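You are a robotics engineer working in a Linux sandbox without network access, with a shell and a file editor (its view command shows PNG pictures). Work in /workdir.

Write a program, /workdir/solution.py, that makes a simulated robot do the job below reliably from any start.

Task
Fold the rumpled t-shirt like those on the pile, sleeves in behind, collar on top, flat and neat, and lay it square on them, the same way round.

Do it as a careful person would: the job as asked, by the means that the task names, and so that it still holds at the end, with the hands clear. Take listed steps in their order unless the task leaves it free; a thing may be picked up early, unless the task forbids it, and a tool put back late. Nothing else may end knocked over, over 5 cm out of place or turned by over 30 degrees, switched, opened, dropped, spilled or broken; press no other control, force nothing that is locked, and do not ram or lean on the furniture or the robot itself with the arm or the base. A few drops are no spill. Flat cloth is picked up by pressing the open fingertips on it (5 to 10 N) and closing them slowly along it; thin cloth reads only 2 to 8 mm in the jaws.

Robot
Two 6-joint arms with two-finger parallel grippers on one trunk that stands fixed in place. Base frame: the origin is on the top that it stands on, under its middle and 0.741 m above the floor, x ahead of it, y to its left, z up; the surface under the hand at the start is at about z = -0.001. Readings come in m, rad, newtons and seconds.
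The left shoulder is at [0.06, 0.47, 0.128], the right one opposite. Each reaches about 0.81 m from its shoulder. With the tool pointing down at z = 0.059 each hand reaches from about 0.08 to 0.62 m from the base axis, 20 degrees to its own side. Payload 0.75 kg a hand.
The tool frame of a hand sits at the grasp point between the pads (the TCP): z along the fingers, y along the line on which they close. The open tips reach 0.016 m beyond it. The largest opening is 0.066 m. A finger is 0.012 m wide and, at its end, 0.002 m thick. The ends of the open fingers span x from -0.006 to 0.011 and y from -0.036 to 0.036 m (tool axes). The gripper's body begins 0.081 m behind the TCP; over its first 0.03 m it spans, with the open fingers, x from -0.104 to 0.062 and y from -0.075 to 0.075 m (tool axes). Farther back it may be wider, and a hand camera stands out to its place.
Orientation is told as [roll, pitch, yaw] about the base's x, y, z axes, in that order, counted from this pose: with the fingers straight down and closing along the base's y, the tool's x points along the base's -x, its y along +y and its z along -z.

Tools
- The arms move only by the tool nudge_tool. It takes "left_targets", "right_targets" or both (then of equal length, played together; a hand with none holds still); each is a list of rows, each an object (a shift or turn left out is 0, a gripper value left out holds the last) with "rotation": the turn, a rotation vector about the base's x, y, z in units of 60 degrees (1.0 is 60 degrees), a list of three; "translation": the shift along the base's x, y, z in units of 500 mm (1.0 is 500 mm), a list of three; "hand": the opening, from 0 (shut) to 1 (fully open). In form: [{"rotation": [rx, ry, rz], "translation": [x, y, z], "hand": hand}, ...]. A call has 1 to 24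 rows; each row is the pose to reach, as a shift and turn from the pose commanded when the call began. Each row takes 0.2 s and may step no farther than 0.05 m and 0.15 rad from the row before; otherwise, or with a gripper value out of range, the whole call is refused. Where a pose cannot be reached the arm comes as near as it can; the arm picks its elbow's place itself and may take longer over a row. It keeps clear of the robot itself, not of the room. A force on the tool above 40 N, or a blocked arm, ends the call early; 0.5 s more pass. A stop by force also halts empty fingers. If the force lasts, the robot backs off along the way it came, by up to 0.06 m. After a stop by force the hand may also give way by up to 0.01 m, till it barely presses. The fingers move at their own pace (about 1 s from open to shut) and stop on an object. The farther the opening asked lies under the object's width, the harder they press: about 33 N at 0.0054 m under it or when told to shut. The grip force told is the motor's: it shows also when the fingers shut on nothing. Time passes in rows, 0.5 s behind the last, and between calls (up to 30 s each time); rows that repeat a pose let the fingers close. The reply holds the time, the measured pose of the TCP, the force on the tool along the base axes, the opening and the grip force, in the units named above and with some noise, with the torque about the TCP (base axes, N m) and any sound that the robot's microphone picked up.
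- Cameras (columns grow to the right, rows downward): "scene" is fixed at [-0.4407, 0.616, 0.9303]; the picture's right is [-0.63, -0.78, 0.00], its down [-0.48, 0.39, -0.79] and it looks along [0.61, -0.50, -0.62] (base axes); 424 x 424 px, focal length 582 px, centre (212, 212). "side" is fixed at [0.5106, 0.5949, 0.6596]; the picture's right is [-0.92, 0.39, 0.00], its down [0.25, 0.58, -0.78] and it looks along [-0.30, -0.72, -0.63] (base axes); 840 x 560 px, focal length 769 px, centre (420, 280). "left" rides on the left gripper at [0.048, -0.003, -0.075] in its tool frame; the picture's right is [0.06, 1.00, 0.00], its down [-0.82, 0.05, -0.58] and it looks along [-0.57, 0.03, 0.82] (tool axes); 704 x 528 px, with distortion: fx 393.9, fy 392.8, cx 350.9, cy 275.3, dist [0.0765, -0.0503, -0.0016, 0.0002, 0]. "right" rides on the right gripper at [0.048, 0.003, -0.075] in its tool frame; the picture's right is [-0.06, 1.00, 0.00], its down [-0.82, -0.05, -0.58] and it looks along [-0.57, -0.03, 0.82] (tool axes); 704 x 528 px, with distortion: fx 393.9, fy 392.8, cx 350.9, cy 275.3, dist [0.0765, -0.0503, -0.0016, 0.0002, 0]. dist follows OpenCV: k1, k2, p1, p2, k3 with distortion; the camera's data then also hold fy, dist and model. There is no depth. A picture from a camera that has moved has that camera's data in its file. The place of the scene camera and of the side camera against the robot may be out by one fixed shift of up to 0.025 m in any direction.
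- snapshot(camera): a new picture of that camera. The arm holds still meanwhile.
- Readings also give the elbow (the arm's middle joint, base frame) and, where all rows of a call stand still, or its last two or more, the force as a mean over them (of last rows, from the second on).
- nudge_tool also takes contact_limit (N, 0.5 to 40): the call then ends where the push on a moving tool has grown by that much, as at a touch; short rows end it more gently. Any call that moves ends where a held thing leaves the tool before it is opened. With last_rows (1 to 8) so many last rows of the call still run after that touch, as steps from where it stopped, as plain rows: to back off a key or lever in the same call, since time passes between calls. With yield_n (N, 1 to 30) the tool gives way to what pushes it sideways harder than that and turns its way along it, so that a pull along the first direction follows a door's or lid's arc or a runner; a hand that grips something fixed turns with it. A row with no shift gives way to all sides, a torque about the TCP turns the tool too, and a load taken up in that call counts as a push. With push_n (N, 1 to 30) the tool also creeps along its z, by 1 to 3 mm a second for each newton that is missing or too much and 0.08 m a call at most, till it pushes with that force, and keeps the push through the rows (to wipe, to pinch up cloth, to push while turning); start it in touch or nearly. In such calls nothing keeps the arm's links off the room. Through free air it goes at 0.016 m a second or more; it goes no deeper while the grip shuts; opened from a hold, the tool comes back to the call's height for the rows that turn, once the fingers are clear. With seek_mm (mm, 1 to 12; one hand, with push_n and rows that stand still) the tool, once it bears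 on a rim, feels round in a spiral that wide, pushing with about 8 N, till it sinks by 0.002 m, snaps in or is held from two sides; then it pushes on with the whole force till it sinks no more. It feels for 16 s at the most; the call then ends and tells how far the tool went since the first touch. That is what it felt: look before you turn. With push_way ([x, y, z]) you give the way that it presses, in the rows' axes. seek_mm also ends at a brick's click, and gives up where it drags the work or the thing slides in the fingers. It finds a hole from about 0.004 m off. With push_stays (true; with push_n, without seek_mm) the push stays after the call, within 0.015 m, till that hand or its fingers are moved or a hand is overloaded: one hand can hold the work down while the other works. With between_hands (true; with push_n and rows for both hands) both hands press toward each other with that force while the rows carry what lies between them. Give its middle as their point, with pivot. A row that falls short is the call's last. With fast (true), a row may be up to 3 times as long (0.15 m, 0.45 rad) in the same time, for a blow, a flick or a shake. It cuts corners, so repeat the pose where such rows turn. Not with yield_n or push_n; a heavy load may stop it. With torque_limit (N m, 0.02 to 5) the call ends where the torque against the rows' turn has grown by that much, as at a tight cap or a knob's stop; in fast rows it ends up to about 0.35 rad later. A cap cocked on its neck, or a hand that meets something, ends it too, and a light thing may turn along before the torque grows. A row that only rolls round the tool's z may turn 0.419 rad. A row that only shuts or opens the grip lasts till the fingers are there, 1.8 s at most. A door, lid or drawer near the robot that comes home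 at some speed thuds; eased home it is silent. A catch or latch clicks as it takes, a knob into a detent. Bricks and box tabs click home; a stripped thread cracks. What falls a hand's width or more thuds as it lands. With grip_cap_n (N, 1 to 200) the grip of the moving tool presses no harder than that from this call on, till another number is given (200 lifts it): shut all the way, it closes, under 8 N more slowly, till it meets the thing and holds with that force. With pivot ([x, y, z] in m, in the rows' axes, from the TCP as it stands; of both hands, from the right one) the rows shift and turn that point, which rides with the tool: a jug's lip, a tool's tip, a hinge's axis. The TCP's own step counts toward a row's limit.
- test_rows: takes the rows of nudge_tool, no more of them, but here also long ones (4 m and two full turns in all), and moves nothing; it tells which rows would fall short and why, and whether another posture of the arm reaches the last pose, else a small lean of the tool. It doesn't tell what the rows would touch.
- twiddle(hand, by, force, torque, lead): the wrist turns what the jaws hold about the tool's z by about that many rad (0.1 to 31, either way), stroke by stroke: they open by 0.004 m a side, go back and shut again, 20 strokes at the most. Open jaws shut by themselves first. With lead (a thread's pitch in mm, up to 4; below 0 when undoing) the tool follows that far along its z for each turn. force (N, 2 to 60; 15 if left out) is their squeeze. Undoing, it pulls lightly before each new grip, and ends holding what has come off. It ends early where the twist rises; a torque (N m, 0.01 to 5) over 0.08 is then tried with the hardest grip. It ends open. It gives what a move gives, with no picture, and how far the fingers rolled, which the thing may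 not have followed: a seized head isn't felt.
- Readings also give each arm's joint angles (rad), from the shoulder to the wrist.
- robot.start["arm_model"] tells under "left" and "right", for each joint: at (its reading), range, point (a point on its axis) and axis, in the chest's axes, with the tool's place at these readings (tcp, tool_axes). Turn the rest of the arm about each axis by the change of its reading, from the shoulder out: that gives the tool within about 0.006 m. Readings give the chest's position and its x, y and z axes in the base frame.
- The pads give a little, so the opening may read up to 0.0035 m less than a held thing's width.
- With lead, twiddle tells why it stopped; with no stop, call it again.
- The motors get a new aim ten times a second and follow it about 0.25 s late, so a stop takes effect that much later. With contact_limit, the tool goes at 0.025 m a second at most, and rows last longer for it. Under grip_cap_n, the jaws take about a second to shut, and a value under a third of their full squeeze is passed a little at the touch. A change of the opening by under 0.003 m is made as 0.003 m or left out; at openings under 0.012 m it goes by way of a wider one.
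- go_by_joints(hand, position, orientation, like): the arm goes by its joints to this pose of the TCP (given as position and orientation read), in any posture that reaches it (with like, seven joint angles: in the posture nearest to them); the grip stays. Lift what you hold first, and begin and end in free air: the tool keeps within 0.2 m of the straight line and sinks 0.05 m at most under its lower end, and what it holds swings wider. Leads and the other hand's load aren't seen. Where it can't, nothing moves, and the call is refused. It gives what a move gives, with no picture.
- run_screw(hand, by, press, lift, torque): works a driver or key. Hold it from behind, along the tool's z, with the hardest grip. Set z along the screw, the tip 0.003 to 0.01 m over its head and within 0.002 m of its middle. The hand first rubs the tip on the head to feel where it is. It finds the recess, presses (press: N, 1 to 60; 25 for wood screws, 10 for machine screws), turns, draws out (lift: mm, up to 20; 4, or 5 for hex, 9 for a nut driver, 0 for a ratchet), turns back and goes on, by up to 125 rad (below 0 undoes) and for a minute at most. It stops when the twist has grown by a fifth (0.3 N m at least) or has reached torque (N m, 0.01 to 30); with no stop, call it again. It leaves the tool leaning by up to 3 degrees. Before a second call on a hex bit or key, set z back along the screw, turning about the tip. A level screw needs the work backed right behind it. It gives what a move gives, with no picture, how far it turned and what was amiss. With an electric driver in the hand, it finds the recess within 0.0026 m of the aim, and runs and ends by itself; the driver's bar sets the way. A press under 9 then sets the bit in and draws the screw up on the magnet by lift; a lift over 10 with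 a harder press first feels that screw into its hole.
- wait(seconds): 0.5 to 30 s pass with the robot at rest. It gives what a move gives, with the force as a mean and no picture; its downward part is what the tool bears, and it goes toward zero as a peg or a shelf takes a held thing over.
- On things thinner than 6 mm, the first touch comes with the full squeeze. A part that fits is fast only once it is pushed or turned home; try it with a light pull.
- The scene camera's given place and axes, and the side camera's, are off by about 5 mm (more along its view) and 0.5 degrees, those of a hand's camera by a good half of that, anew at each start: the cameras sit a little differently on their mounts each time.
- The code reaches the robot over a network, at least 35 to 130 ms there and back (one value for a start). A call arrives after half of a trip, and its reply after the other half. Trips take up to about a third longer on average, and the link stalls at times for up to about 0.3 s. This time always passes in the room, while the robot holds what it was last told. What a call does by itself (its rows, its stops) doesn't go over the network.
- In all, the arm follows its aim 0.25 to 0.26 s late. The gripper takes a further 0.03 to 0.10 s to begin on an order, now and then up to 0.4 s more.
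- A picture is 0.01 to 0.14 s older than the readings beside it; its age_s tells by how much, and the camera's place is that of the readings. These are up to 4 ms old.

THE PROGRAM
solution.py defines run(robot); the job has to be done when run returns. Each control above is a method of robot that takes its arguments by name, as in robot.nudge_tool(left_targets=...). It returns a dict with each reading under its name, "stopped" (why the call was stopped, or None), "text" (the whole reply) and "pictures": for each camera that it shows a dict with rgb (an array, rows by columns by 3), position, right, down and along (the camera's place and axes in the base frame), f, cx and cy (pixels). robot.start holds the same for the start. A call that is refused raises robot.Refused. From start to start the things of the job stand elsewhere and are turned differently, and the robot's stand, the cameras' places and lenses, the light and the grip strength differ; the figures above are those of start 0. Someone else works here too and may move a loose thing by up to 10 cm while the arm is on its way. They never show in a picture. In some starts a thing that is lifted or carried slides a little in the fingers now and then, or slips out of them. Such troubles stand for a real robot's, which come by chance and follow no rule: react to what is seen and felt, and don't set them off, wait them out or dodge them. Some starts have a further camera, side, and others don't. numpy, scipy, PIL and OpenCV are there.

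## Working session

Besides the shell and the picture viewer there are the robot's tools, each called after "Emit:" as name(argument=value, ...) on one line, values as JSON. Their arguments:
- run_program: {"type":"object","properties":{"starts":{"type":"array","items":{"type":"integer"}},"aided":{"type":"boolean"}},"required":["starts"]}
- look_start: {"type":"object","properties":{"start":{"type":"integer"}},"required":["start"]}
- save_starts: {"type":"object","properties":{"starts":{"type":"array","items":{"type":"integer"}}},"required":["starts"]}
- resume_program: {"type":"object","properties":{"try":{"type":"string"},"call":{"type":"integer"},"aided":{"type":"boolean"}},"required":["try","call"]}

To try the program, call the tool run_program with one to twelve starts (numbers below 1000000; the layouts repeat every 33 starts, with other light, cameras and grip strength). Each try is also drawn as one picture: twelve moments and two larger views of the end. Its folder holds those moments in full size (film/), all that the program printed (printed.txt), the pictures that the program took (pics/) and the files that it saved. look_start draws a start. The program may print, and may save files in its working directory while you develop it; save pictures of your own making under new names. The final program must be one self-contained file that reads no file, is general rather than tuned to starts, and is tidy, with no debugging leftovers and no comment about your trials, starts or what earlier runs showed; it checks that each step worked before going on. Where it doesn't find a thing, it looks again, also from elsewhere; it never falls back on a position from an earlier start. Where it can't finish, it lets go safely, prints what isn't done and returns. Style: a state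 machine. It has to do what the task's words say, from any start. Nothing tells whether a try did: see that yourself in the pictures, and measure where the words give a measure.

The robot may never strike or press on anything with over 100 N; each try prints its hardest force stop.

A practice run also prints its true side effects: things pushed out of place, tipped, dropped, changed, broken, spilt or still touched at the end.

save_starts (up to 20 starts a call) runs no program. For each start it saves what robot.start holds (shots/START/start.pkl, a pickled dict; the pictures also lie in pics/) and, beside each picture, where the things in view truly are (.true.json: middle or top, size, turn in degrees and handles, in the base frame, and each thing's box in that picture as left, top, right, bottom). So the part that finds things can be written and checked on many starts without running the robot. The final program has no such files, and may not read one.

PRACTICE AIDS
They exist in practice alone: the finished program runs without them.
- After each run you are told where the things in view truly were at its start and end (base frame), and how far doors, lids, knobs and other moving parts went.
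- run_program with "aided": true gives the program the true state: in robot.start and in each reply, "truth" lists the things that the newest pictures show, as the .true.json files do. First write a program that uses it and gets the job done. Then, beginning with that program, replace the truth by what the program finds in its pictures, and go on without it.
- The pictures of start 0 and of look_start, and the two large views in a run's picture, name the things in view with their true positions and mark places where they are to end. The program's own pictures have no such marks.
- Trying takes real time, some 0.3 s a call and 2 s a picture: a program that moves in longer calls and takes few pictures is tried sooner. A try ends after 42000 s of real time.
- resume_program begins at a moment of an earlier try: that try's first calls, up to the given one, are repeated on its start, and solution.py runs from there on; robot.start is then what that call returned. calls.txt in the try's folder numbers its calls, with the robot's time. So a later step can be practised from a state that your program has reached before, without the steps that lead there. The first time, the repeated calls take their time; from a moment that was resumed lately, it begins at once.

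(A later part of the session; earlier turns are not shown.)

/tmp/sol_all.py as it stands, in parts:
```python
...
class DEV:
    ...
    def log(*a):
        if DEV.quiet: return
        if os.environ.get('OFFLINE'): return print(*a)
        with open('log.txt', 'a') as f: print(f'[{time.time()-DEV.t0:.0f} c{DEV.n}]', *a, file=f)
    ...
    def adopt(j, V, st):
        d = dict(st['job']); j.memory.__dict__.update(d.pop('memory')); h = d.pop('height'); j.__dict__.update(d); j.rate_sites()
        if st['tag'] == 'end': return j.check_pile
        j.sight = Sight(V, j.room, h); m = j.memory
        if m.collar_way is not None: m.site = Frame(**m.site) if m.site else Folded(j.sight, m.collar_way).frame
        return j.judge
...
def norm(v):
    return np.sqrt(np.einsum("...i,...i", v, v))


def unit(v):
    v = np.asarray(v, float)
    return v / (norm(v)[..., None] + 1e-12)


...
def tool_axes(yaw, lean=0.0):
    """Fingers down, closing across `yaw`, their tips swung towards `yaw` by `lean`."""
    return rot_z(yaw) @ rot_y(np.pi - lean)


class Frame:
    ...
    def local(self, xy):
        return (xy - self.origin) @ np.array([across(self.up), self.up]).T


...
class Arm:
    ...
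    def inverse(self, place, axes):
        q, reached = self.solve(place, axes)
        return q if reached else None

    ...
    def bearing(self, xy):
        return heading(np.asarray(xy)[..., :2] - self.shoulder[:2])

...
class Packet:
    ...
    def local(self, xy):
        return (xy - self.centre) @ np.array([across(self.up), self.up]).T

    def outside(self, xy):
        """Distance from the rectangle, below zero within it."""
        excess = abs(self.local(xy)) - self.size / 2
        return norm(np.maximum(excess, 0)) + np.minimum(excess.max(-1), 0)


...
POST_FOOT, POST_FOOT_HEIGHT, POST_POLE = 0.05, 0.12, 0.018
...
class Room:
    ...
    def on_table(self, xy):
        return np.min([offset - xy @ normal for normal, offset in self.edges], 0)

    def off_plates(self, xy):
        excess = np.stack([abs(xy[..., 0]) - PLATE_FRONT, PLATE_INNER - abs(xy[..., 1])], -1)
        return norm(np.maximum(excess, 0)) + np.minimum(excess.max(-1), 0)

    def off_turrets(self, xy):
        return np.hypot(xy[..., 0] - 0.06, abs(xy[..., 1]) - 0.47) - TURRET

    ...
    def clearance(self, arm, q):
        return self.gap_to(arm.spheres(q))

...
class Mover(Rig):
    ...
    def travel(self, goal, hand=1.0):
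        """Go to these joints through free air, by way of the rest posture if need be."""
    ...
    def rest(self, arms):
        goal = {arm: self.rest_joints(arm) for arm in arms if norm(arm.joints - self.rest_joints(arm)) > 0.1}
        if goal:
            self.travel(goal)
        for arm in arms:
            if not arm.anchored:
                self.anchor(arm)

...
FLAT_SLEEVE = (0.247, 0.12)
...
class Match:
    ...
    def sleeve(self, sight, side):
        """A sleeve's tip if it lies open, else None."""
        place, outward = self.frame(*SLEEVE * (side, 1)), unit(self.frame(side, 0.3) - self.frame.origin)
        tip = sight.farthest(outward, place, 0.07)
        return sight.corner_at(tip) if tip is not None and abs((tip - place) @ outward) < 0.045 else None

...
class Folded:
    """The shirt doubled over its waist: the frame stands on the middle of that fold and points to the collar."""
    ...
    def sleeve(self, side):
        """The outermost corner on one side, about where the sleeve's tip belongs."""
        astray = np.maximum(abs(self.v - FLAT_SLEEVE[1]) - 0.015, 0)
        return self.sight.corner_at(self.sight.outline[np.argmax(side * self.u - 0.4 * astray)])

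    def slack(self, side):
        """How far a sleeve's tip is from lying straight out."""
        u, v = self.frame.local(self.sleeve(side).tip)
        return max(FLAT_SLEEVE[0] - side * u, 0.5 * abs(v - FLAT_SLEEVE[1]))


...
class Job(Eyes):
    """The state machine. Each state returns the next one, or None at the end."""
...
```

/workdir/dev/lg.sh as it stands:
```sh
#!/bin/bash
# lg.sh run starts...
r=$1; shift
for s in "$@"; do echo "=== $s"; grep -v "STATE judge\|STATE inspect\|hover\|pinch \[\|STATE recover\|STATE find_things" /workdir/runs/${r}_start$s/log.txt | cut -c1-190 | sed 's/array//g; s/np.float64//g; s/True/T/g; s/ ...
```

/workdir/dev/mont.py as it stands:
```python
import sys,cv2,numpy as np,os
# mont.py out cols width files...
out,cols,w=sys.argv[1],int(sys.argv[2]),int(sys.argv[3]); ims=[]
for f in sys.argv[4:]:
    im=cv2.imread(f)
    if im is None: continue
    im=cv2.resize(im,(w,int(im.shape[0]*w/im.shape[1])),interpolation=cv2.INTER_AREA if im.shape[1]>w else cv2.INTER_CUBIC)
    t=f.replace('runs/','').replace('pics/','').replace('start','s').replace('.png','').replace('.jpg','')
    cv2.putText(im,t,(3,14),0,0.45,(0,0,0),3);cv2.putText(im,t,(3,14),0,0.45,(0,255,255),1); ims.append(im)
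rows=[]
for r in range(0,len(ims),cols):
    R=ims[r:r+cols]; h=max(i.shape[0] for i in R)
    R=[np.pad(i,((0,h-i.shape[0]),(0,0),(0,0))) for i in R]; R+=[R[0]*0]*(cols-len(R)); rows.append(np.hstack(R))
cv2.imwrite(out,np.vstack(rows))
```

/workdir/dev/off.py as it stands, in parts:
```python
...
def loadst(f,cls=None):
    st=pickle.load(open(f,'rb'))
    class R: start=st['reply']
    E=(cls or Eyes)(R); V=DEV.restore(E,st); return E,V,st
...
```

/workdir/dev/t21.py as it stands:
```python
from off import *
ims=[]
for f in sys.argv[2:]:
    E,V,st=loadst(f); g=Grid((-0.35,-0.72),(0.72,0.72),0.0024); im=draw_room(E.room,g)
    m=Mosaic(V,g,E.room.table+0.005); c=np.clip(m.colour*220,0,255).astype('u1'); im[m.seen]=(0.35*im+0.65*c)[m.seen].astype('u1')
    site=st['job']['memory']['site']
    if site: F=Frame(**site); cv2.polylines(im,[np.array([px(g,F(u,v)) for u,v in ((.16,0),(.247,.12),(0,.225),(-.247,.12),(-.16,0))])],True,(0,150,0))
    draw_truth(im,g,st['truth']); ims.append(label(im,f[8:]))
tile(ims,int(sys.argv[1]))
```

```bash
cd /workdir/dev; python t21.py 3 ../runs/071_start29/st05.pkl ../runs/071_start7/st04.pkl ../runs/071_start2/st04.pkl ../runs/071_start20/st06.pkl ../runs/071_start13/st06.pkl ../runs/071_start4/st04.pkl 2>&1 | tail -3; cat off.py
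```

```text
import os,sys,pickle,glob,json
os.environ['OFFLINE']='1'
src=''.join(open(f).read() for f in ['/workdir/src/dev.py']+sorted(glob.glob('/workdir/src/[a-z]_*.py')))
open('/tmp/sol_all.py','w').write(src); exec(compile(src,'/tmp/sol_all.py','exec'))
def mkviews(raw,arms=None,cal=True):
    arms=arms or (Arm('left',1),Arm('right',-1)); out=[]
    for p,n,q,off,mount in raw:
        a=arms[n=='right']; a.joints=q
        if cal: a.offsets,a.mount=off,mount
        p=dict(p); p['rgb']=cv2.imdecode(p['rgb'],1); out.append(View(p,a,q))
    return arms,out
def tile(ims,cols,path='/workdir/pics/m.png',scale=1):
    h=max(i.shape[0] for i in ims); w=max(i.shape[1] for i in ims)
    ims=[np.pad(i if i.ndim==3 else np.dstack([i]*3),((0,h-i.shape[0]+2),(0,w-i.shape[1]+2),(0,0))) for i in ims]
    ims+=[ims[0]*0]*(-len(ims)%cols)
    im=np.vstack([np.hstack(ims[r:r+cols]) for r in range(0,len(ims),cols)])
    if scale!=1: im=cv2.resize(im,None,fx=scale,fy=scale,interpolation=cv2.INTER_AREA)
    cv2.imwrite(path,np.ascontiguousarray(im[...,::-1]))
def label(im,t):
    im=np.ascontiguousarray(im); cv2.putText(im,str(t),(3,14),0,0.5,(0,0,0),3); cv2.putText(im,str(t),(3,14),0,0.5,(255,255,0),1); return im
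def loadst(f,cls=None):
    st=pickle.load(open(f,'rb'))
    class R: start=st['reply']
    E=(cls or Eyes)(R); V=DEV.restore(E,st); return E,V,st
def px(g,p): return tuple(np.round(g.cell(np.asarray(p)[:2])[::-1]).astype(int).tolist())
def draw_truth(im,g,ts):
    if ts:
        for i,k in zip('CDABN',ts['own_corners']+[ts['neck']]): cv2.circle(im,px(g,k),2,(0,0,255),-1); cv2.putText(im,i,px(g,k),0,0.45,(0,0,160))
def layouts():
    out={}
    for s,(d,T) in pickle.load(open('/workdir/dev/layouts.pkl','rb')).items():
        r=Room(); r.__dict__.update(d)
        if d['pile']: r.pile=Packet.__new__(Packet); r.pile.__dict__.update(d['pile'])
        out[s]=(r,T)
    return out
def draw_room(r,g):
    P=g.points(); im=np.full(g.shape+(3,),235,'u1'); im[r.on_table(P)<0]=(150,120,90)
    for n,o in r.walls: im[P@n>o]=(60,60,60)
    im[r.off_plates(P)<0]=(150,150,190); im[norm(P)<0.05]=0
    for s in (1,-1): im[norm(P-[0.06,0.47*s])<0.09]=(70,70,110)
    if r.pile: im[r.pile.outside(P)<0]=(200,60,60); cv2.line(im,px(g,r.pile.centre),px(g,r.pile.centre+0.1*r.pile.up),(255,255,255),2)
    return im
def use(*names):
    for n in names: exec(open(f'/workdir/dev/{n}.py').read(),globals())
sys.tracebacklimit=-2
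def draw_sight(S,E,T=None,half=0.3,n=300,M=None):
    c=(S.cloth.max(0)+S.cloth.min(0))/2; g=Grid(c-half,c+half,2*half/n); im=np.clip(Mosaic(S.views,g,E.room.table+S.height).colour*220,0,255).astype('u1')
    if M: cv2.polylines(im,[np.array([px(g,p) for p in M.frame(*OUTLINE.T)])],True,(0,150,0))
    for p in S.outline[::4]: cv2.circle(im,px(g,p),0,(0,0,0))
    for k in S.corners:
        if k.angle<140: cv2.putText(im,'%d'%k.angle,tuple(np.add(px(g,k.tip-0.03*k.inward),(-10,4)).tolist()),0,0.35,(0,0,0))
    if M:
        for k in M.sleeves:
            if k: cv2.circle(im,px(g,k.tip),5,(0,200,0))
    draw_truth(im,g,T); return im,g
```

View /workdir/pics/m.png

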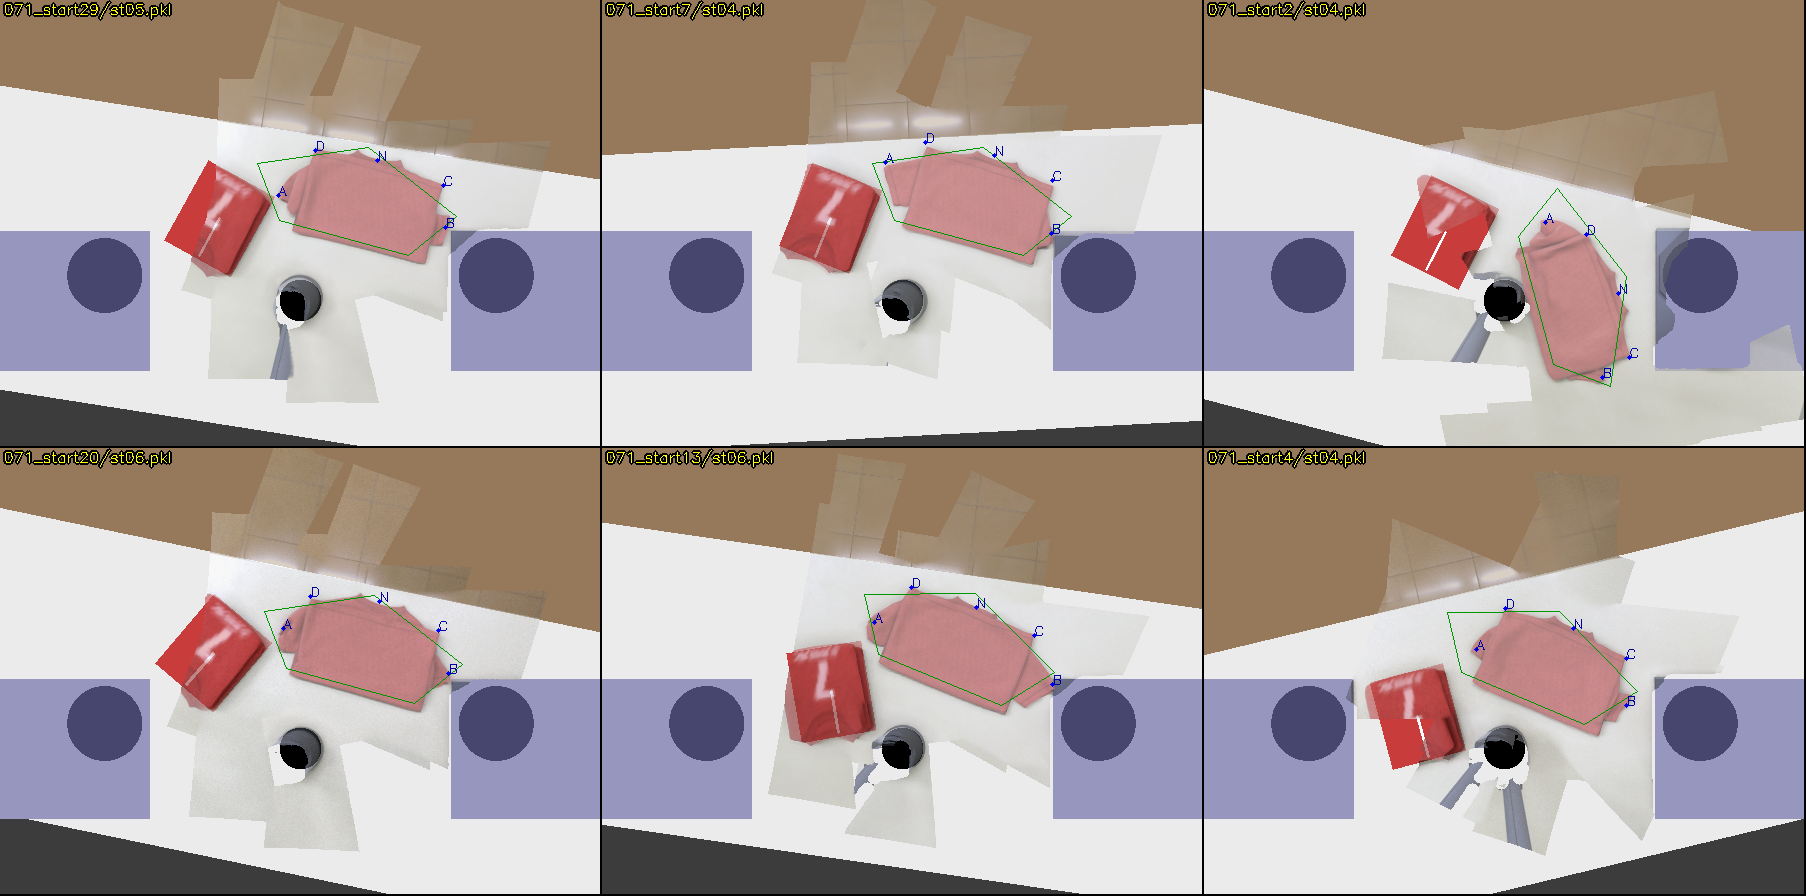

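```bash
cd /workdir/dev; cat dry.py; cat > t30.py <<'E'
from off import *
DEV.quiet=True
for f in sys.argv[1:]:
    J,V,st=loadst(f,Job); DEV.adopt(J,V,st); fold=Folded(J.sight,J.memory.collar_way); S=J.sites; print(f[8:])
    for side in (1,-1):
        tip=fold.sleeve(side).tip; u,v=fold.frame.local(tip); d=unit(fold.frame(u,(v+FLAT_SLEEVE[1])/2)-fold.frame(0,0.105))
        steps=np.linspace(0,0.09,19); P=J.sight.outline+steps[:,None,None]*d; R=J.room
        out=[]
        for n,g,lim in (('edge',R.on_table(P),-0.009),('pile',R.pile.outside(P),0.014),('plate',R.off_plates(P),0.005),('post',norm(P)-POST_FOOT,0.013),('turret',R.off_turrets(P),0)):
            b=(g<np.minimum(g[0]-0.002,lim))
            if b.any(): k=b.any(1).argmax(); out.append((n,round(steps[k],3),np.round(fold.frame.local(J.sight.outline[b[k]].mean(0)),3).tolist()))
        print('  ',side,round(fold.slack(side),3),out)
E
python t30.py ../runs/071_start29/st0[456].pkl ../runs/071_start7/st0[45].pkl ../runs/071_start2/st04.pkl ../runs/071_start20/st0[46].pkl ../runs/071_start13/st06.pkl 2>&1 | sed 's/np.float64//g'
```

```text
from off import *
# dry.py files: what would the job do from these marks
for f in sys.argv[1:]:
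    J,V,st=loadst(f,Job); print('==',f)
    if 'job' not in st:
        T=st['truth']; m={}
        if st['tag']=='strip': m=dict(held=[np.array(T['own_corners'][3][:2])])
        if st['tag'] in('waist','pull','side1','side2'): m=dict(collar_way=np.array([-1.,0]),folded_sides={'side1':[1],'side2':[1,-1]}.get(st['tag'],[]))
        st['job']=dict(memory=m,height=0.005+0.004*len(m.get('folded_sides',[])))
    s=DEV.adopt(J,V,st); J.look_at_pile=lambda:V
    import off; off.find_pile=lambda V,t,p=None:p
    try:
        while s: print(s.__name__,end=' '); s=s()
    except StopAsyncIteration: pass
    except Trouble as t: print('TROUBLE',t)
071_start29/st04.pkl
   1 0.039 [('pile', (0.005), [0.205, 0.075])]
   -1 0.072 [('plate', (0.035), [-0.17, 0.088]), ('turret', (0.08), [-0.163, 0.01])]
071_start29/st05.pkl
   1 0.037 [('pile', (0.005), [0.207, 0.071])]
   -1 0.05 [('plate', (0.005), [-0.196, 0.091]), ('turret', (0.06), [-0.194, 0.059])]
071_start29/st06.pkl
   1 0.047 [('pile', (0.015), [0.194, 0.063])]
   -1 0.042 [('plate', (0.015), [-0.192, 0.094]), ('turret', (0.075), [-0.184, 0.06])]
071_start7/st04.pkl
   1 0.004 [('edge', (0.085), [0.155, 0.196]), ('pile', (0.005), [0.216, 0.073])]
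   -1 0.055 [('plate', (0.005), [-0.187, 0.076]), ('turret', (0.045), [-0.191, 0.064])]
071_start7/st05.pkl
   1 0.047 [('pile', (0.005), [0.21, 0.068])]
   -1 0.04 [('plate', (0.005), [-0.199, 0.078]), ('turret', (0.045), [-0.207, 0.087])]
071_start2/st04.pkl
   1 0.037 [('post', (0.005), [0.018, -0.001])]
   -1 0.054 [('post', (0.005), [0.086, -0.002])]
071_start20/st04.pkl
   1 0.005 [('pile', (0.01), [0.215, 0.078])]
   -1 0.062 [('plate', (0.015), [-0.185, 0.086]), ('turret', (0.075), [-0.173, 0.052])]
071_start20/st06.pkl
   1 0.034 [('pile', (0.005), [0.21, 0.065])]
   -1 0.04 [('plate', (0.005), [-0.207, 0.094]), ('turret', (0.07), [-0.204, 0.086])]
071_start13/st06.pkl
   1 0.025 [('pile', (0.01), [0.206, 0.049])]
   -1 0.008 [('plate', (0.005), [-0.243, 0.108]), ('turret', (0.04), [-0.249, 0.095])]
```

```bash
cd /workdir/dev; ls -d ../runs/058* | sed 's/.*start//' | tr '\n' ' '; ./lg.sh 058 7 29 31 19 25 2>/dev/null | grep -v "^M[123] " | cut -c1-150
```

```text
10 12 15 19 2 25 26 29 31 5 6 8 === 7

=== 29

M4 c130] half [.322 .225 .214] [.193 .104] [-0.187  .113] tug .3 pinch 1 [.0026] 
M5 c151] half [.325 .224 .21 ] [.216 .098] [-0.235  .108] tug .87 pinch 0 [.0023] 
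M6 c170] half [.324 .222 .21 ] [.222 .101] [-0.238  .104] tug relay 2.05 pinch 0 [.0040.0026] 
M7 c193] half [.323 .228 .231] [.198 .113] [-0.202  .104] tug .37 pinch 0 [.0034] 
M8 c212] half [.324 .225 .229] [.232 .103] [-0.2    .124] tug .02 pinch 0 [.0023] 
M9 c231] half [.324 .222 .228] [.228 .103] [-0.221  .103] tug .76 pinch 0 [.0] TROUBLE a pinch caught no cloth 
M10 c249] half [.324 .223 .229] [.228 .102] [-0.222  .104] tug .8 pinch 0 [.0] TROUBLE a pinch caught no cloth 
M11 c267] half [.323 .222 .229] [.226 .106] [-0.222  .104] tug .8 pinch 0 [.0] TROUBLE a pinch caught no cloth 
M12 c285] half [.323 .223 .229] [.228 .102] [-0.222  .104] tug .8 pinch 0 [.0] TROUBLE a pinch caught no cloth 
M13 c303] half [.324 .222 .229] [.227 .106] [-0.222  .104] tug .8 pinch 0 [.0] TROUBLE a pinch caught no cloth 
M14 c321] half [.324 .222 .229] [.227 .106] [-0.222  .104] tug .79 pinch 0 [.0] TROUBLE a pinch caught no cloth 
M15 c339] half [.323 .223 .229] [.228 .104] [-0.225  .105] tug .85 pinch 0 [.0] TROUBLE a pinch caught no cloth 
M16 c357] half [.324 .222 .229] [.227 .108] [-0.222  .104] tug .8 pinch 0 [.0] TROUBLE a pinch caught no cloth 
M17 c375] half [.324 .223 .229] [.228 .103] [-0.222  .104] tug .78 pinch 0 [.0] TROUBLE a pinch caught no cloth 
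M18 c393] half [.324 .222 .229] [.228 .104] [-0.222  .106] tug .74 pinch 0 [.0] TROUBLE a pinch caught no cloth 
M19 c411] half [.324 .222 .229] [.228 .104] [-0.222  .106] tug .74 pinch 0 [.0] TROUBLE a pinch caught no cloth 
=== 31

M4 c127] half [.322 .222 .222] [.234 .136] [-0.19   .118] tug .08 pinch 0 [.0024] 
M5 c146] half [.327 .226 .219] [.236 .129] [-0.258  .102] fold_side .08 pinch 1 [.0031] 
M6 c167] sides [.243 .228] [.122 .12  .114 .107 .103] [.17  .209 .211 .155 .117] fold_side .05 pinch 1 [.0022] 
M7 c188] sides [.174 .226] [.088 .087 .083 .078 .073] [.088 .089 .086 .08  .077] stack .57 pinch 0 [.0070.0067] check_pile 
M8 c224] 
=== 19

M4 c134] half [.32  .226 .22 ] [.22  .099] [-0.198  .099] tug .01 pinch 0 [.0029] 
M5 c154] half [.32  .223 .22 ] [.223 .095] [-0.233  .102] tug .02 pinch 0 [.0036] 
M6 c174] half [.322 .225 .219] [.236 .111] [-0.249  .095] fold_side .11 pinch 0 [.0034] 
M7 c194] sides [.24  .221] [.12  .179 .198 .166 .131] [.122 .123 .123 .12  .119] fold_side .83 pinch 0 [.0024] 
M8 c215] sides [.158 .22 ] [.081 .079 .076 .072 .069] [.082 .085 .087 .087 .086] stack 4.5 pinch 0 [.00780.0069] check_pile 
M9 c248] 
=== 25

M4 c133] half [.323 .22  .203] [.205 .104] [-0.203  .104] relay 1.52 pinch 0 [.00360.0036] 
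M5 c156] half [.324 .223 .228] [.191 .109] [-0.22   .093] tug .03 pinch 0 [.0028] 
M6 c175] half [.323 .221 .225] [.203 .11 ] [-0.215  .093] tug .03 pinch 0 [.0032] 
M7 c194] half [.323 .22  .227] [.199 .107] [-0.245  .121] tug .02 pinch 1 [.0028] 
M8 c215] half [.322 .221 .226] [.206 .105] [-0.241  .119] tug .02 pinch 0 [.0028] 
M9 c234] half [.323 .22  .225] [.206 .108] [-0.242  .118] relay 1.48 pinch 0 [.00320.0036] 
M10 c257] half [.323 .228 .232] [.192 .117] [-0.193  .136] tug .05 pinch 1 [.004] 
M11 c278] half [.32  .226 .23 ] [.215 .102] [-0.196  .121] tug .02 pinch 0 [.0028] 
M12 c297] half [.322 .223 .231] [.22  .103] [-0.228  .107] tug .15 pinch 0 [.0036] 
M13 c316] half [.323 .224 .231] [.231 .097] [-0.237  .111] fold_side .12 pinch 0 [.0032] 
M14 c335] sides [.236 .225] [.119 .122 .122 .12  .117] [.12  .178 .195 .171 .128] fold_side .14 pinch 1 [.0032] 
M15 c357] sides [.166 .224] [.085 .089 .09  .089 .087] [.084 .083 .08  .075 .071] stack 1.7 pinch 0 [.00680.0076] check_pile 
M16 c392] 
```

```bash
cd /workdir/runs; grep -E "c14[0-9]\]" 071_start2/moves.txt | cut -c1-520; echo; grep -E "c(31[5-9]|320)\]" 071_start2/moves.txt | cut -c1-520; echo; grep -E "c(17[6-9]|18[01]|19[4-9]|20[012])\]" 071_start7/moves.txt | cut -c1-400; ls 071_start7/pics | sed -n '50,75p' | tr '\n' ' '
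```

```text
[1266 c140] t 298.5 1 {} | l [0.273 0.384 0.239] err [-0. -0. -3.] F [3.0, -1.4, 1.9] op 0.64 0.0416 0.0 | r [ 0.269 -0.38   0.241] err [ 1.  3. -3.] F [4.4, 2.6, 4.1] op 0.64 0.0415 0.0
[1269 c141] t 302.9 24 {} | l [ 0.115 -0.033  0.084] err [98. 90. 49.] F [-3.8, 7.8, -1.8] op 0.64 0.0416 0.1 | r [-0.184 -0.117  0.086] err [200.  19.  52.] F [2.7, -8.8, -2.1] op 0.64 0.0415 0.0
[1271 c144] t 304.1 4 {} | l [ 0.114 -0.033  0.021] err [100.  85.  89.] F [1.1, -0.7, 3.3] op 0.64 0.0416 0.0 | r [-0.183 -0.116  0.023] err [200.  20. 115.] F [1.7, -6.8, -0.8] op 0.64 0.0415 0.1
[1273 c145] t 306.2 7 {'push_n': 5, 'push_way': [0, 0, -1]} | l [ 0.114 -0.033  0.021] err [100.  85.  67.] F [0.8, -1.2, 3.7] op 0.64 0.0416 0.1 | r [-0.183 -0.116  0.023] err [201.  24. 108.] F [1.3, 0.7, 5.8] op 0.64 0.0415 0.1
[1276 c148] t 308.0 1 {} | l [ 0.114 -0.033  0.084] err [99. 86.  2.] F [-1.2, 2.7, 0.7] op 0.00 0.0 22.8 | r [-0.183 -0.116  0.127] err [201.  24.   3.] F [1.7, -1.2, 5.2] op 0.00 0.0 26.1
[1277 c149] t 309.9 4 {} | l [ 0.132 -0.02   0.168] err [ 85.  80. -78.] F [0.2, -0.8, -5.0] op 0.45 0.03 0.1 | r [-0.201 -0.119  0.214] err [219.  26. -83.] F [2.5, -4.4, -0.8] op 0.45 0.03 0.0

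[2378 c316] t 639.5 4 {} | r [-0.277 -0.133  0.019] err [290.  61. 138.] F [1.4, -6.9, 0.0] op 0.45 0.0296 0.1 | l [ 0.133 -0.201  0.03 ] err [191. 171. 127.] F [-0.1, -0.5, 3.2] op 0.45 0.0296 0.1
[2384 c317] t 641.5 7 {'push_n': 5, 'push_way': [0, 0, -1]} | r [-0.277 -0.133  0.019] err [291.  64. 126.] F [0.6, 1.7, 4.2] op 0.45 0.0296 0.0 | l [ 0.133 -0.201  0.03 ] err [191. 171. 105.] F [0.8, -0.3, 3.5] op 0.45 0.0296 0.0
[2392 c320] t 643.2 1 {} | r [-0.277 -0.133  0.141] err [291.  65.   2.] F [-0.7, 1.6, 3.8] op 0.00 0.0 26.0 | l [ 0.133 -0.197  0.13 ] err [189. 170.  -5.] F [3.6, -8.1, 2.7] op 0.00 0.0 25.8

[1191 c177] t 312.5 4 {} | r [ 0.194 -0.342  0.024] err [-0. -1. -0.] F [0.6, 0.4, 3.3] op 0.45 0.0305 0.0
[1211 c178] t 314.5 7 {'push_n': 5, 'push_way': [0, 0, -1]} | r [ 0.194 -0.342  0.024] err [ 1. -1. -9.] F [0.3, -0.1, 2.8] op 0.45 0.0305 0.2
[1230 c180] t 315.9 1 {} | r [ 0.194 -0.342  0.011] err [ 0. -0.  4.] F [0.6, 0.4, 3.3] op 0.00 0.0 15.6
[1245 c181] t 317.7 4 {} | r [ 0.202 -0.338  0.1  ] err [-4. -2. -4.] F [0.0, 2.0, -4.8] op 0.45 0.03 0.1
[1265 c195] t 335.4 4 {} | r [ 0.194 -0.339  0.024] err [ 0. -1.  0.] F [1.2, 0.5, 3.1] op 0.58 0.0381 0.0
[1287 c196] t 337.4 7 {'push_n': 7, 'push_way': [0, 0, -1]} | r [ 0.194 -0.339  0.024] err [  0.  -1. -11.] F [1.3, -0.6, 4.1] op 0.58 0.0381 0.0
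[1305 c198] t 338.8 1 {} | r [ 0.194 -0.339  0.009] err [ 0. -1.  3.] F [-0.2, -0.1, 2.9] op 0.00 0.0014 23.1
[1340 c199] t 341.6 11 {} | r [ 0.196 -0.135  0.036] err [ 1. -6. -2.] F [-2.9, -8.9, 1.0] op 0.00 0.0014 22.9
[1360 c200] t 343.6 4 {} | r [ 0.204 -0.106  0.116] err [  3.  -5. -10.] F [-1.3, -4.7, -2.7] op 0.30 0.0205 0.0
[1362 c201] t 345.8 8 {} | r [ 0.28  -0.367  0.241] err [ 0.  2. -0.] F [4.0, 3.2, 4.0] op 1.00 0.0659 0.1
073_right.png 075_right.json 075_right.png 079_right.json 079_right.png 083_right.json 083_right.png 094_right.json 094_right.png 097_right.json 097_right.png 099_right.json 099_right.png 101_right.json 101_right.png 105_right.json 105_right.png 106_left.json 106_left.png 109_right.json 109_right.png 110_left.json 110_left.png 124_right.json 124_right.png 126_right.json 
```

```bash
cd /workdir; sed -n 95,259p src/a_base.py; cat src/c_motion.py
```

```text
    def local(self, xy):
        return (xy - self.origin) @ np.array([across(self.up), self.up]).T


# ---------------------------------------------------------------- the arms

LEFT_SHOULDER = np.array([0.06, 0.47, 0.128])
UPPER_ARM, FOREARM, HAND, UPPER_ARM_BEND = 0.3059, 0.3, 0.1998, 0.1958
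JOINT_LOW = np.array([-2.96, -1.73, 0.12, -2.0, 0.12, -2.9])
JOINT_HIGH = np.array([2.96, 1.16, 3.0, 2.0, 2.1, 2.9])
TIP = 0.016
FULL_REACH = 0.603
PUSH_DEPTH = 0.004
FULL_OPENING = 0.066
CAMERA_PLACE = np.array([0.048, 0.0, -0.075])
CAMERA_TILT = 0.61
ROW_STEP, ROW_TURN, MAX_ROWS = 0.048, 0.145, 24
# Spheres (x, y, z, radius) in tool axes that wrap the hand.
HAND_SPHERES = np.array([
    [0, 0, -0.035, 0.022], [0, 0.048, -0.1, 0.036], [0, -0.048, -0.1, 0.036],
    [-0.082, 0, -0.108, 0.038], [0.045, 0, -0.085, 0.022], [0, 0, -0.15, 0.04],
    [0, 0, -0.2, 0.04]])
ARM_RADII = np.r_[HAND_SPHERES[:, 3], np.full(6, 0.036)]


def pose_of(reply, name):
    turn = Rotation.from_euler("xyz", reply[name + "_orientation"]).as_matrix()
    return np.array(reply[name + "_position"], float), turn @ tool_axes(0.0)


class Arm:
    """One arm. Joints and poses are the true ones: the readings plus the fitted offsets."""

    def __init__(self, name, side):
        self.name, self.side = name, side
        self.shoulder = LEFT_SHOULDER * (1, side, 1)
        self.offsets = np.zeros(6)
        self.mount = np.zeros(6)
        self.joints = None
        self.commanded = None
        self.anchored = False
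        self.hand = 1.0

    def read_joints(self, reply):
        q, s = reply[self.name + "_joint angles"], -self.side
        return np.array([s * q[0], q[1], q[3], s * q[4], q[5], s * q[6]])

    def links(self, q):
        waist, upper, bend, twist, tilt, roll = np.moveaxis(q, -1, 0)
        elbow = self.shoulder + UPPER_ARM * (rot_z(waist) @ rot_y(upper + UPPER_ARM_BEND))[..., 2]
        forearm = rot_z(waist) @ rot_y(upper + bend)
        return elbow, elbow + FOREARM * forearm[..., 2], forearm @ rot_z(twist) @ rot_y(tilt) @ rot_z(roll)

    def forward(self, q):
        _, wrist, axes = self.links(q)
        return wrist + HAND * axes[..., 2], axes

    def solve(self, place, axes):
        """The joints for poses of the tool, and which of the poses are in reach."""
        wrist = place - HAND * axes[..., 2] - self.shoulder
        reach = np.clip(norm(wrist), 0.12, FULL_REACH)
        waist, slope = heading(wrist), np.arctan2(norm(wrist[..., :2]), wrist[..., 2])
        gap = UPPER_ARM ** 2 - FOREARM ** 2
        upper = slope - np.arccos((reach ** 2 + gap) / (2 * UPPER_ARM * reach)) - UPPER_ARM_BEND
        fore = slope + np.arccos((reach ** 2 - gap) / (2 * FOREARM * reach))
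        m = rot_y(-fore) @ rot_z(-waist) @ axes
        q = np.stack([waist, upper, fore - upper, np.arctan2(m[..., 1, 2], m[..., 0, 2]),
                      np.arccos(np.clip(m[..., 2, 2], -1, 1)), np.arctan2(m[..., 2, 1], -m[..., 2, 0])], -1)
        return q, (reach == norm(wrist)) & (q > JOINT_LOW).all(-1) & (q < JOINT_HIGH).all(-1)

    def inverse(self, place, axes):
        q, reached = self.solve(place, axes)
        return q if reached else None

    def spheres(self, q):
        elbow, wrist, axes = self.links(q)
        hand = wrist[..., None, :] + (HAND_SPHERES[:, :3] + HAND * UP) @ np.swapaxes(axes, -1, -2)
        forearm = elbow[..., None, :] + np.linspace(0, 0.85, 6)[:, None] * (wrist - elbow)[..., None, :]
        return np.concatenate([hand, forearm], -2)

    def bearing(self, xy):
        return heading(np.asarray(xy)[..., :2] - self.shoulder[:2])

    @property
    def pose(self):
        return self.forward(self.joints)


class Rig:
    """Both arms behind the robot's controls."""

    def __init__(self, robot):
        self.robot, self.reply = robot, robot.start
        self.left, self.right = Arm("left", 1), Arm("right", -1)
        self.arms = (self.left, self.right)
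        for arm in self.arms:
            self.adopt_reading(arm)

    def adopt_reading(self, arm):
        arm.commanded = pose_of(self.reply, arm.name)
        arm.joints = arm.read_joints(self.reply) + arm.offsets

    def anchor(self, arm):
        """Command the present pose absolutely, so that the base of the relative rows is known."""
        place, axes = arm.commanded
        angles = Rotation.from_matrix(axes @ tool_axes(0.0).T).as_euler("xyz")
        try:
            self.reply = self.robot.go_by_joints(hand=arm.name, position=place.tolist(), orientation=angles.tolist())
        except self.robot.Refused:
            return
        arm.anchored = True

    def measured(self, arm):
        return arm.forward(arm.read_joints(self.reply) + arm.offsets)

    def opening(self, arm):
        return self.reply[arm.name + "_opening"]

    def play(self, paths, fast=False, **options):
        """Run rows of (joints, opening) for each arm. Tells whether they ran to their end."""
        scale = 3.0 if fast else 1.0
        rows = {arm: [] for arm in paths}
        last = {arm: arm.commanded for arm in paths}
        for step in zip(*paths.values()):
            goals = {arm: arm.forward(q - arm.offsets) for arm, (q, _) in zip(paths, step)}
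            shifts = {arm: (p - last[arm][0], rotvec(r @ last[arm][1].T)) for arm, (p, r) in goals.items()}
            parts = 1 + int(max(max(norm(d) / 0.0495, norm(t) / 0.149) for d, t in shifts.values()) / scale)
            for arm, (_, hand) in zip(paths, step):
                (p, r), (d, t) = last[arm], shifts[arm]
                rows[arm] += [(p + f * d, rot(f * t) @ r, hand) for f in np.arange(1, parts + 1) / parts]
            last = goals
        if fast:
            options["fast"] = True
        for end in reversed(range(len(next(iter(rows.values()))), 0, -MAX_ROWS)):
            batch = {arm: rows[arm][max(end - MAX_ROWS, 0):end] for arm in rows}
            targets = {arm.name + "_targets": [
                {"translation": ((p - arm.commanded[0]) / 0.5).tolist(),
                 "rotation": (rotvec(r @ arm.commanded[1].T) / np.radians(60)).tolist(),
                 "hand": float(hand)} for p, r, hand in batch[arm]] for arm in batch}
            self.reply = self.robot.nudge_tool(**targets, **options)
            for arm in batch:
                arm.commanded, arm.hand = batch[arm][-1][:2], batch[arm][-1][2]
            DEV.call(self, batch, options)  #DEV
            if self.reply["stopped"]:
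                for arm in batch:
                    self.adopt_reading(arm)
                return False
        for arm in paths:
            arm.joints = paths[arm][-1][0]
            if "push_n" in options:
                self.follow_creep(arm)
        return True

    def follow_creep(self, arm):
        """A push leaves the commanded pose a little under the surface that it met."""
        place, axes = arm.commanded
        place = at(place, pose_of(self.reply, arm.name)[0][2] - PUSH_DEPTH)
        arm.commanded, arm.anchored = (place, axes), False
        arm.joints = arm.solve(place, axes)[0] + arm.offsets

    def snapshot(self, arm):
        picture = self.robot.snapshot(camera=arm.name)["pictures"][arm.name]
        return View(picture, arm, arm.read_joints(self.reply))


# ---------------------------------------------------------------- the room

POST_FOOT, POST_FOOT_HEIGHT, POST_POLE = 0.05, 0.12, 0.018
PLATE_FRONT, PLATE_INNER, PLATE_HEIGHT, TURRET = 0.168, 0.36, 0.008, 0.097
PILE_HEIGHT = 0.04


class Trouble(Exception):
    """A step cannot be done from here."""


class Room:
    """What the hands have to keep clear of, as far as it is known."""

    def __init__(self):
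        self.table = -0.005
        self.edges = []
        self.walls = []
        self.pile = None

    def on_table(self, xy):
        return np.min([offset - xy @ normal for normal, offset in self.edges], 0)

    def off_plates(self, xy):
        excess = np.stack([abs(xy[..., 0]) - PLATE_FRONT, PLATE_INNER - abs(xy[..., 1])], -1)
        return norm(np.maximum(excess, 0)) + np.minimum(excess.max(-1), 0)

    def off_turrets(self, xy):
        return np.hypot(xy[..., 0] - 0.06, abs(xy[..., 1]) - 0.47) - TURRET

    def free(self, xy):
        """How far places on the table are from its edges and from all that stands on it."""
        gaps = [self.on_table(xy), self.off_plates(xy), norm(xy) - POST_FOOT]
        return np.min(gaps + ([self.pile.outside(xy)] if self.pile else []), 0)

    def clearance(self, arm, q):
        return self.gap_to(arm.spheres(q))

    def gap_to(self, centres):
        xy, z = centres[..., :2], centres[..., 2]
        blocks = [(norm(xy) - POST_FOOT, POST_FOOT_HEIGHT), (self.off_turrets(xy), 0.16)]
        sunk = np.where(np.arange(len(ARM_RADII)) == 0, 0.02, 0.0)
        if self.pile is not None:
            blocks.append((self.pile.outside(xy), self.pile.top - sunk))
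        gaps = [np.hypot(np.maximum(beside, 0), np.maximum(z - top, 0)) for beside, top in blocks]
        # The arms pass the post only on its front side.
        gaps += [np.hypot(np.maximum(xy[..., 0], 0), xy[..., 1]) - POST_POLE, z - self.table + 0.01 + sunk]
        gaps += [offset - xy @ normal - 0.01 for normal, offset in self.walls]
        return (np.min(gaps, 0) - ARM_RADII).min(-1)


def gap_between(a, b):
    """The least gap between two arms' spheres."""
    squares = (a * a).sum(-1)[..., None] + (b * b).sum(-1)[..., None, :] - 2 * a @ np.swapaxes(b, -1, -2)
    return (np.sqrt(abs(squares)) - ARM_RADII[:, None] - ARM_RADII).min((-1, -2))


def eye_joints(arm, eye, target, top):
    """Joints that put the hand camera at `eye`, facing `target`, the picture's top towards `top`."""
    along = unit(np.asarray(target) - eye)
    right = unit(np.cross(along, at(way(top), 0)))
    axes = np.stack([np.cross(right, along), right, along], 1) @ rot_y(CAMERA_TILT)
    return arm.inverse(eye - axes @ CAMERA_PLACE, axes)


class Mover(Rig):
    """Moves of the empty hands."""

    def __init__(self, robot):
        super().__init__(robot)
        self.room = Room()

    def other(self, arm):
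        return self.left if arm is self.right else self.right

    def rest_joints(self, arm):
        place = np.array([0.27, 0.38 * arm.side, 0.24])
        return arm.inverse(place, tool_axes(arm.bearing(place)))

    def sweep(self, start, goal):
        """Postures on the straight way through joint space."""
        shares = np.linspace(0, 1, 9)
        count = 1
        for arm in goal:
            poses = [arm.forward(start[arm] + f * (goal[arm] - start[arm])) for f in shares]
            for (p, r), (p2, r2) in zip(poses, poses[1:]):
                count = max(count, 8 * norm(p2 - p) / ROW_STEP, 8 * norm(rotvec(r2 @ r.T)) / ROW_TURN)
        count = int(np.ceil(count))
        return [{arm: start[arm] + k / count * (goal[arm] - start[arm]) for arm in goal} for k in range(1, count + 1)]

    def margin(self, posture):
        """The least gap of the moving arms to the room and to each other."""
        left, right = (posture.get(arm, arm.joints) for arm in self.arms)
        return min(gap_between(self.left.spheres(left), self.right.spheres(right)),
                   *(self.room.clearance(arm, q) for arm, q in posture.items()))

    def travel(self, goal, hand=1.0):
        """Go to these joints through free air, by way of the rest posture if need be."""
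        start = {arm: arm.joints for arm in goal}
        floor = {arm: min(arm.pose[0][2], arm.forward(goal[arm])[0][2], 0.12) - 0.02 for arm in goal}

        def safety(path):
            return min(min(self.margin(step), *(arm.forward(q)[0][2] - floor[arm] for arm, q in step.items()))
                       for step in path)

        needed = min(safety([start, goal]), 0.01) - 0.003
        path = self.sweep(start, goal)
        for share in (0.3, 0.6, 1.0):
            if safety(path) >= needed:
                break
            middle = {arm: (1 - share) * (start[arm] + goal[arm]) / 2 + share * self.rest_joints(arm) for arm in goal}
            for arm in goal:
                middle[arm][5] = (start[arm][5] + goal[arm][5]) / 2
            path = max(path, self.sweep(start, middle) + self.sweep(middle, goal), key=safety)
        if not self.play({arm: [(step[arm], hand) for step in path] for arm in goal}):
            raise Trouble("an arm was stopped on its way")

    def rest(self, arms):
        goal = {arm: self.rest_joints(arm) for arm in arms if norm(arm.joints - self.rest_joints(arm)) > 0.1}
        if goal:
            self.travel(goal)
        for arm in arms:
            if not arm.anchored:
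                self.anchor(arm)

    def touch_table(self, arm, xy):
        """Set the shut fingertips lightly on the table. Returns the joints' readings there."""
        axes = tool_axes(arm.bearing(xy))
        above, near = (arm.inverse(at(xy, self.room.table + z), axes) for z in (0.14, TIP + 0.022))
        self.travel({arm: above}, hand=0.0)
        self.play({arm: [(near, 0.0)]})
        self.play({arm: [(near, 0.0)] * 16}, push_n=4)
        joints = arm.read_joints(self.reply)
        self.play({arm: [(above, 0.0)]})
        return joints

    def vantage(self, arm, xy, height, turn):
        """Joints for a view of `xy` from as nearly above as can be; `turn` is the picture's top
        counted from the arm's own direction."""
        bearing = arm.bearing(xy)
        for back in np.arange(0, 0.4, 0.04):
            eye = at(xy - back * way(bearing), height)
            for top in turn + np.array([0, 0.3, -0.3]):
                q = eye_joints(arm, eye, at(xy, 0), bearing + top)
                if q is not None and q[4] > 0.3 and self.room.clearance(arm, q) > 0.025:
                    return q
        return None
```

```bash
cd /workdir/dev; ls ../runs/071_start7/pics | grep png | grep -E "^(17[5-9]|19[3-9])" | tr '\n' ' '; grep cal ../runs/071_start7/log.txt; python mont.py ../pics/m.png 2 600 $(ls ../runs/071_start7/pics/*.png | grep -E "/(17[5-9]|19[3-9])"); cat mk.sh
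cat > g1.py <<'E'
@DEV.guard
def run(robot):
    J=Job(robot); J.rest(J.arms); arm=J.right
    for yaw in (0,np.pi/2,-np.pi/2):
        axes=tool_axes(arm.bearing([0,-0.2])+yaw)
        for z in (0.02,0.06,0.1,0.13,0.16,0.19):
            J.travel({arm:arm.inverse(np.array([0.0,-0.2,z]),axes)},hand=0.6)
            rows=[{'translation':[0,(0.04+0.006*k)/0.5,0]} for k in range(24)]
            r=robot.test_rows(right_targets=rows)
            mine=[0.16-0.006*k for k in range(24) if (q:=arm.inverse(np.array([0.0,-0.16+0.006*k,z]),axes)) is not None and J.room.clearance(arm,q)<0][:1]
            DEV.log(round(yaw,2),z,'mine',mine,[k for k in r],r['text'][:330].replace('\n',' | '))
E
./mk.sh g1
```

```text
178_right.png 198_right.png [62 c40] cal 741 [0.293 0.874] [array([ 0.164, -0.138, -0.186, -2.606,  1.373, -0.598]), array([ 0.313,  0.403, -0.2  , -2.556,  4.417,  2.419])] -0.005
[91 c52] cal 729 [0.257 0.724] [array([ 0.138, -0.206, -0.148, -2.522,  1.346, -0.585]), array([ 0.298,  0.324, -0.254, -2.569,  4.424,  2.411])] -0.00787173104466952
#!/bin/sh
cd /workdir; cat src/dev.py src/[a-z]_*.py $(for f in "$@"; do echo dev/$f.py; done) > solution.py; python3 -m py_compile solution.py
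```

Emit:
run_program(starts=[2], aided=true)

```text
start 2: the program ran to its end; ended at 30 s after 39 calls; force stops 0; side effects: none; picture: runs/072_start2/film.png
truly, at the start (base frame, m): red t-shirt middle [0.007, -0.163, 0.013], its own corners (two of the hem, then the upper outer ends) [[0.062, -0.164, -0.006], [0.0, -0.166, -0.007], [0.004, -0.093, -0.008], [-0.004, -0.286, -0.007]], the middle of its top edge [-0.05, -0.175, -0.007], 22% lying open; cleaner bottle middle [0.452, 0.783, 0.038], turned 75.0 degrees
truly, at the end (base frame, m): red t-shirt middle [-0.004, -0.176, 0.009], its own corners (two of the hem, then the upper outer ends) [[0.058, -0.172, -0.007], [-0.008, -0.17, -0.007], [-0.001, -0.094, -0.008], [-0.019, -0.3, -0.007]], the middle of its top edge [-0.062, -0.18, -0.007], 23% lying open; folded red t-shirt middle [0.161, 0.146, 0.022], turned 62.0 degrees; folded red t-shirt middle [0.152, 0.149, 0.001], turned 60.0 degrees
```

```bash
cd /workdir; sed 's/\[.time_s.*.text.[^]]*\]//' runs/072_start2/log.txt | cut -c1-330 | awk 'NR<=2{print; next}{print substr($0,1,190)}'
```

```text
[10 c5] 0 0.02 mine [0.16] ['stopped', 'text', 'right hand would fall short', 'truth', 'pictures'] right hand would fall short: row 6, 7, 8, 9, 10, 11, 12, 13, 14, 15, 16, 17, 18, 19, 20, 21, 22, 23, 24 (row 6: the arm would meet the robot's body; short by 0.005 m and 0.0 rad; no clear posture reaches the last pose from here)
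[19 c7] 0 0.06 mine [0.136] ['stopped', 'text', 'right hand would fall short', 'truth', 'pictures'] right hand would fall short: row 7, 8, 9, 10, 11, 12, 13, 14, 15, 16, 17, 18, 19, 20, 21, 22, 23, 24 (row 7: the arm would meet the robot's body; short by 0.008 m and 0.0 rad; no clear posture reaches the last pose from here)
[23 c9] 0 0.1 mine [0.136] ['stopped', 'text', 'right hand would fall short', 'truth', 'pictures'] right hand would fall short: row 7, 8, 9, 10, 11, 12, 13, 14, 15, 16, 17, 18, 19, 20, 21, 2
[24 c11] 0 0.13 mine [0.136] ['stopped', 'text', 'right hand would fall short', 'truth', 'pictures'] right hand would fall short: row 8, 9, 10, 11, 12, 13, 14, 15, 16, 17, 18, 19, 20, 21, 22
[24 c13] 0 0.16 mine [0.136] ['stopped', 'text', 'right hand would fall short', 'truth', 'pictures'] right hand would fall short: row 9, 10, 11, 12, 13, 14, 15, 16, 17, 18, 19, 20, 21, 22, 2
[25 c15] 0 0.19 mine [0.136] ['stopped', 'text', 'right hand would fall short', 'truth', 'pictures'] right hand would fall short: row 22, 23, 24 (row 22: the arm would meet the robot's body;
[35 c17] 1.57 0.02 mine [0.13] ['stopped', 'text', 'right hand would fall short', 'truth', 'pictures'] right hand would fall short: row 11, 12, 13, 14, 15, 16, 17, 18, 19, 20, 21, 22, 23, 24
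[44 c19] 1.57 0.06 mine [0.1] ['stopped', 'text', 'right hand would fall short', 'truth', 'pictures'] right hand would fall short: row 13, 14, 15, 16, 17, 18, 19, 20, 21, 22, 23, 24 (row 13:
[47 c21] 1.57 0.1 mine [0.1] ['stopped', 'text', 'right hand would fall short', 'truth', 'pictures'] right hand would fall short: row 13, 14, 15, 16, 17, 18, 19, 20, 21, 22, 23, 24 (row 13: 
[48 c23] 1.57 0.13 mine [0.1] ['stopped', 'text', 'right hand would fall short', 'truth', 'pictures'] right hand would fall short: row 14, 15, 16, 17, 18, 19, 20, 21, 22, 23, 24 (row 14: the
[48 c25] 1.57 0.16 mine [0.1] ['stopped', 'text', 'right hand would fall short', 'truth', 'pictures'] right hand would fall short: row 15, 16, 17, 18, 19, 20, 21, 22, 23, 24 (row 15: the arm
[49 c27] 1.57 0.19 mine [0.1] ['stopped', 'text', 'right hand would fall short', 'truth', 'pictures'] right hand would fall short: row 20, 21, 22, 23, 24 (row 20: the arm would meet the robo
[63 c29] -1.57 0.02 mine [0.13] ['stopped', 'text', 'right hand would fall short', 'truth', 'pictures'] right hand would fall short: row 10, 11, 12, 13, 14, 15, 16, 17, 18, 19, 20, 21, 22, 2
[71 c31] -1.57 0.06 mine [0.1] ['stopped', 'text', 'right hand would fall short', 'truth', 'pictures'] right hand would fall short: row 13, 14, 15, 16, 17, 18, 19, 20, 21, 22, 23, 24 (row 13
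[75 c33] -1.57 0.1 mine [0.1] ['stopped', 'text', 'right hand would fall short', 'truth', 'pictures'] right hand would fall short: row 13, 14, 15, 16, 17, 18, 19, 20, 21, 22, 23, 24 (row 13:
[75 c35] -1.57 0.13 mine [0.1] ['stopped', 'text', 'right hand would fall short', 'truth', 'pictures'] right hand would fall short: row 14, 15, 16, 17, 18, 19, 20, 21, 22, 23, 24 (row 14: th
[76 c37] -1.57 0.16 mine [0.1] ['stopped', 'text', 'right hand would fall short', 'truth', 'pictures'] right hand would fall short: row 15, 16, 17, 18, 19, 20, 21, 22, 23, 24 (row 15: the ar
[76 c39] -1.57 0.19 mine [0.1] ['stopped', 'text', 'right hand would fall short', 'truth', 'pictures'] right hand would fall short: row 19, 20, 21, 22, 23, 24 (row 19: the arm would meet the
```

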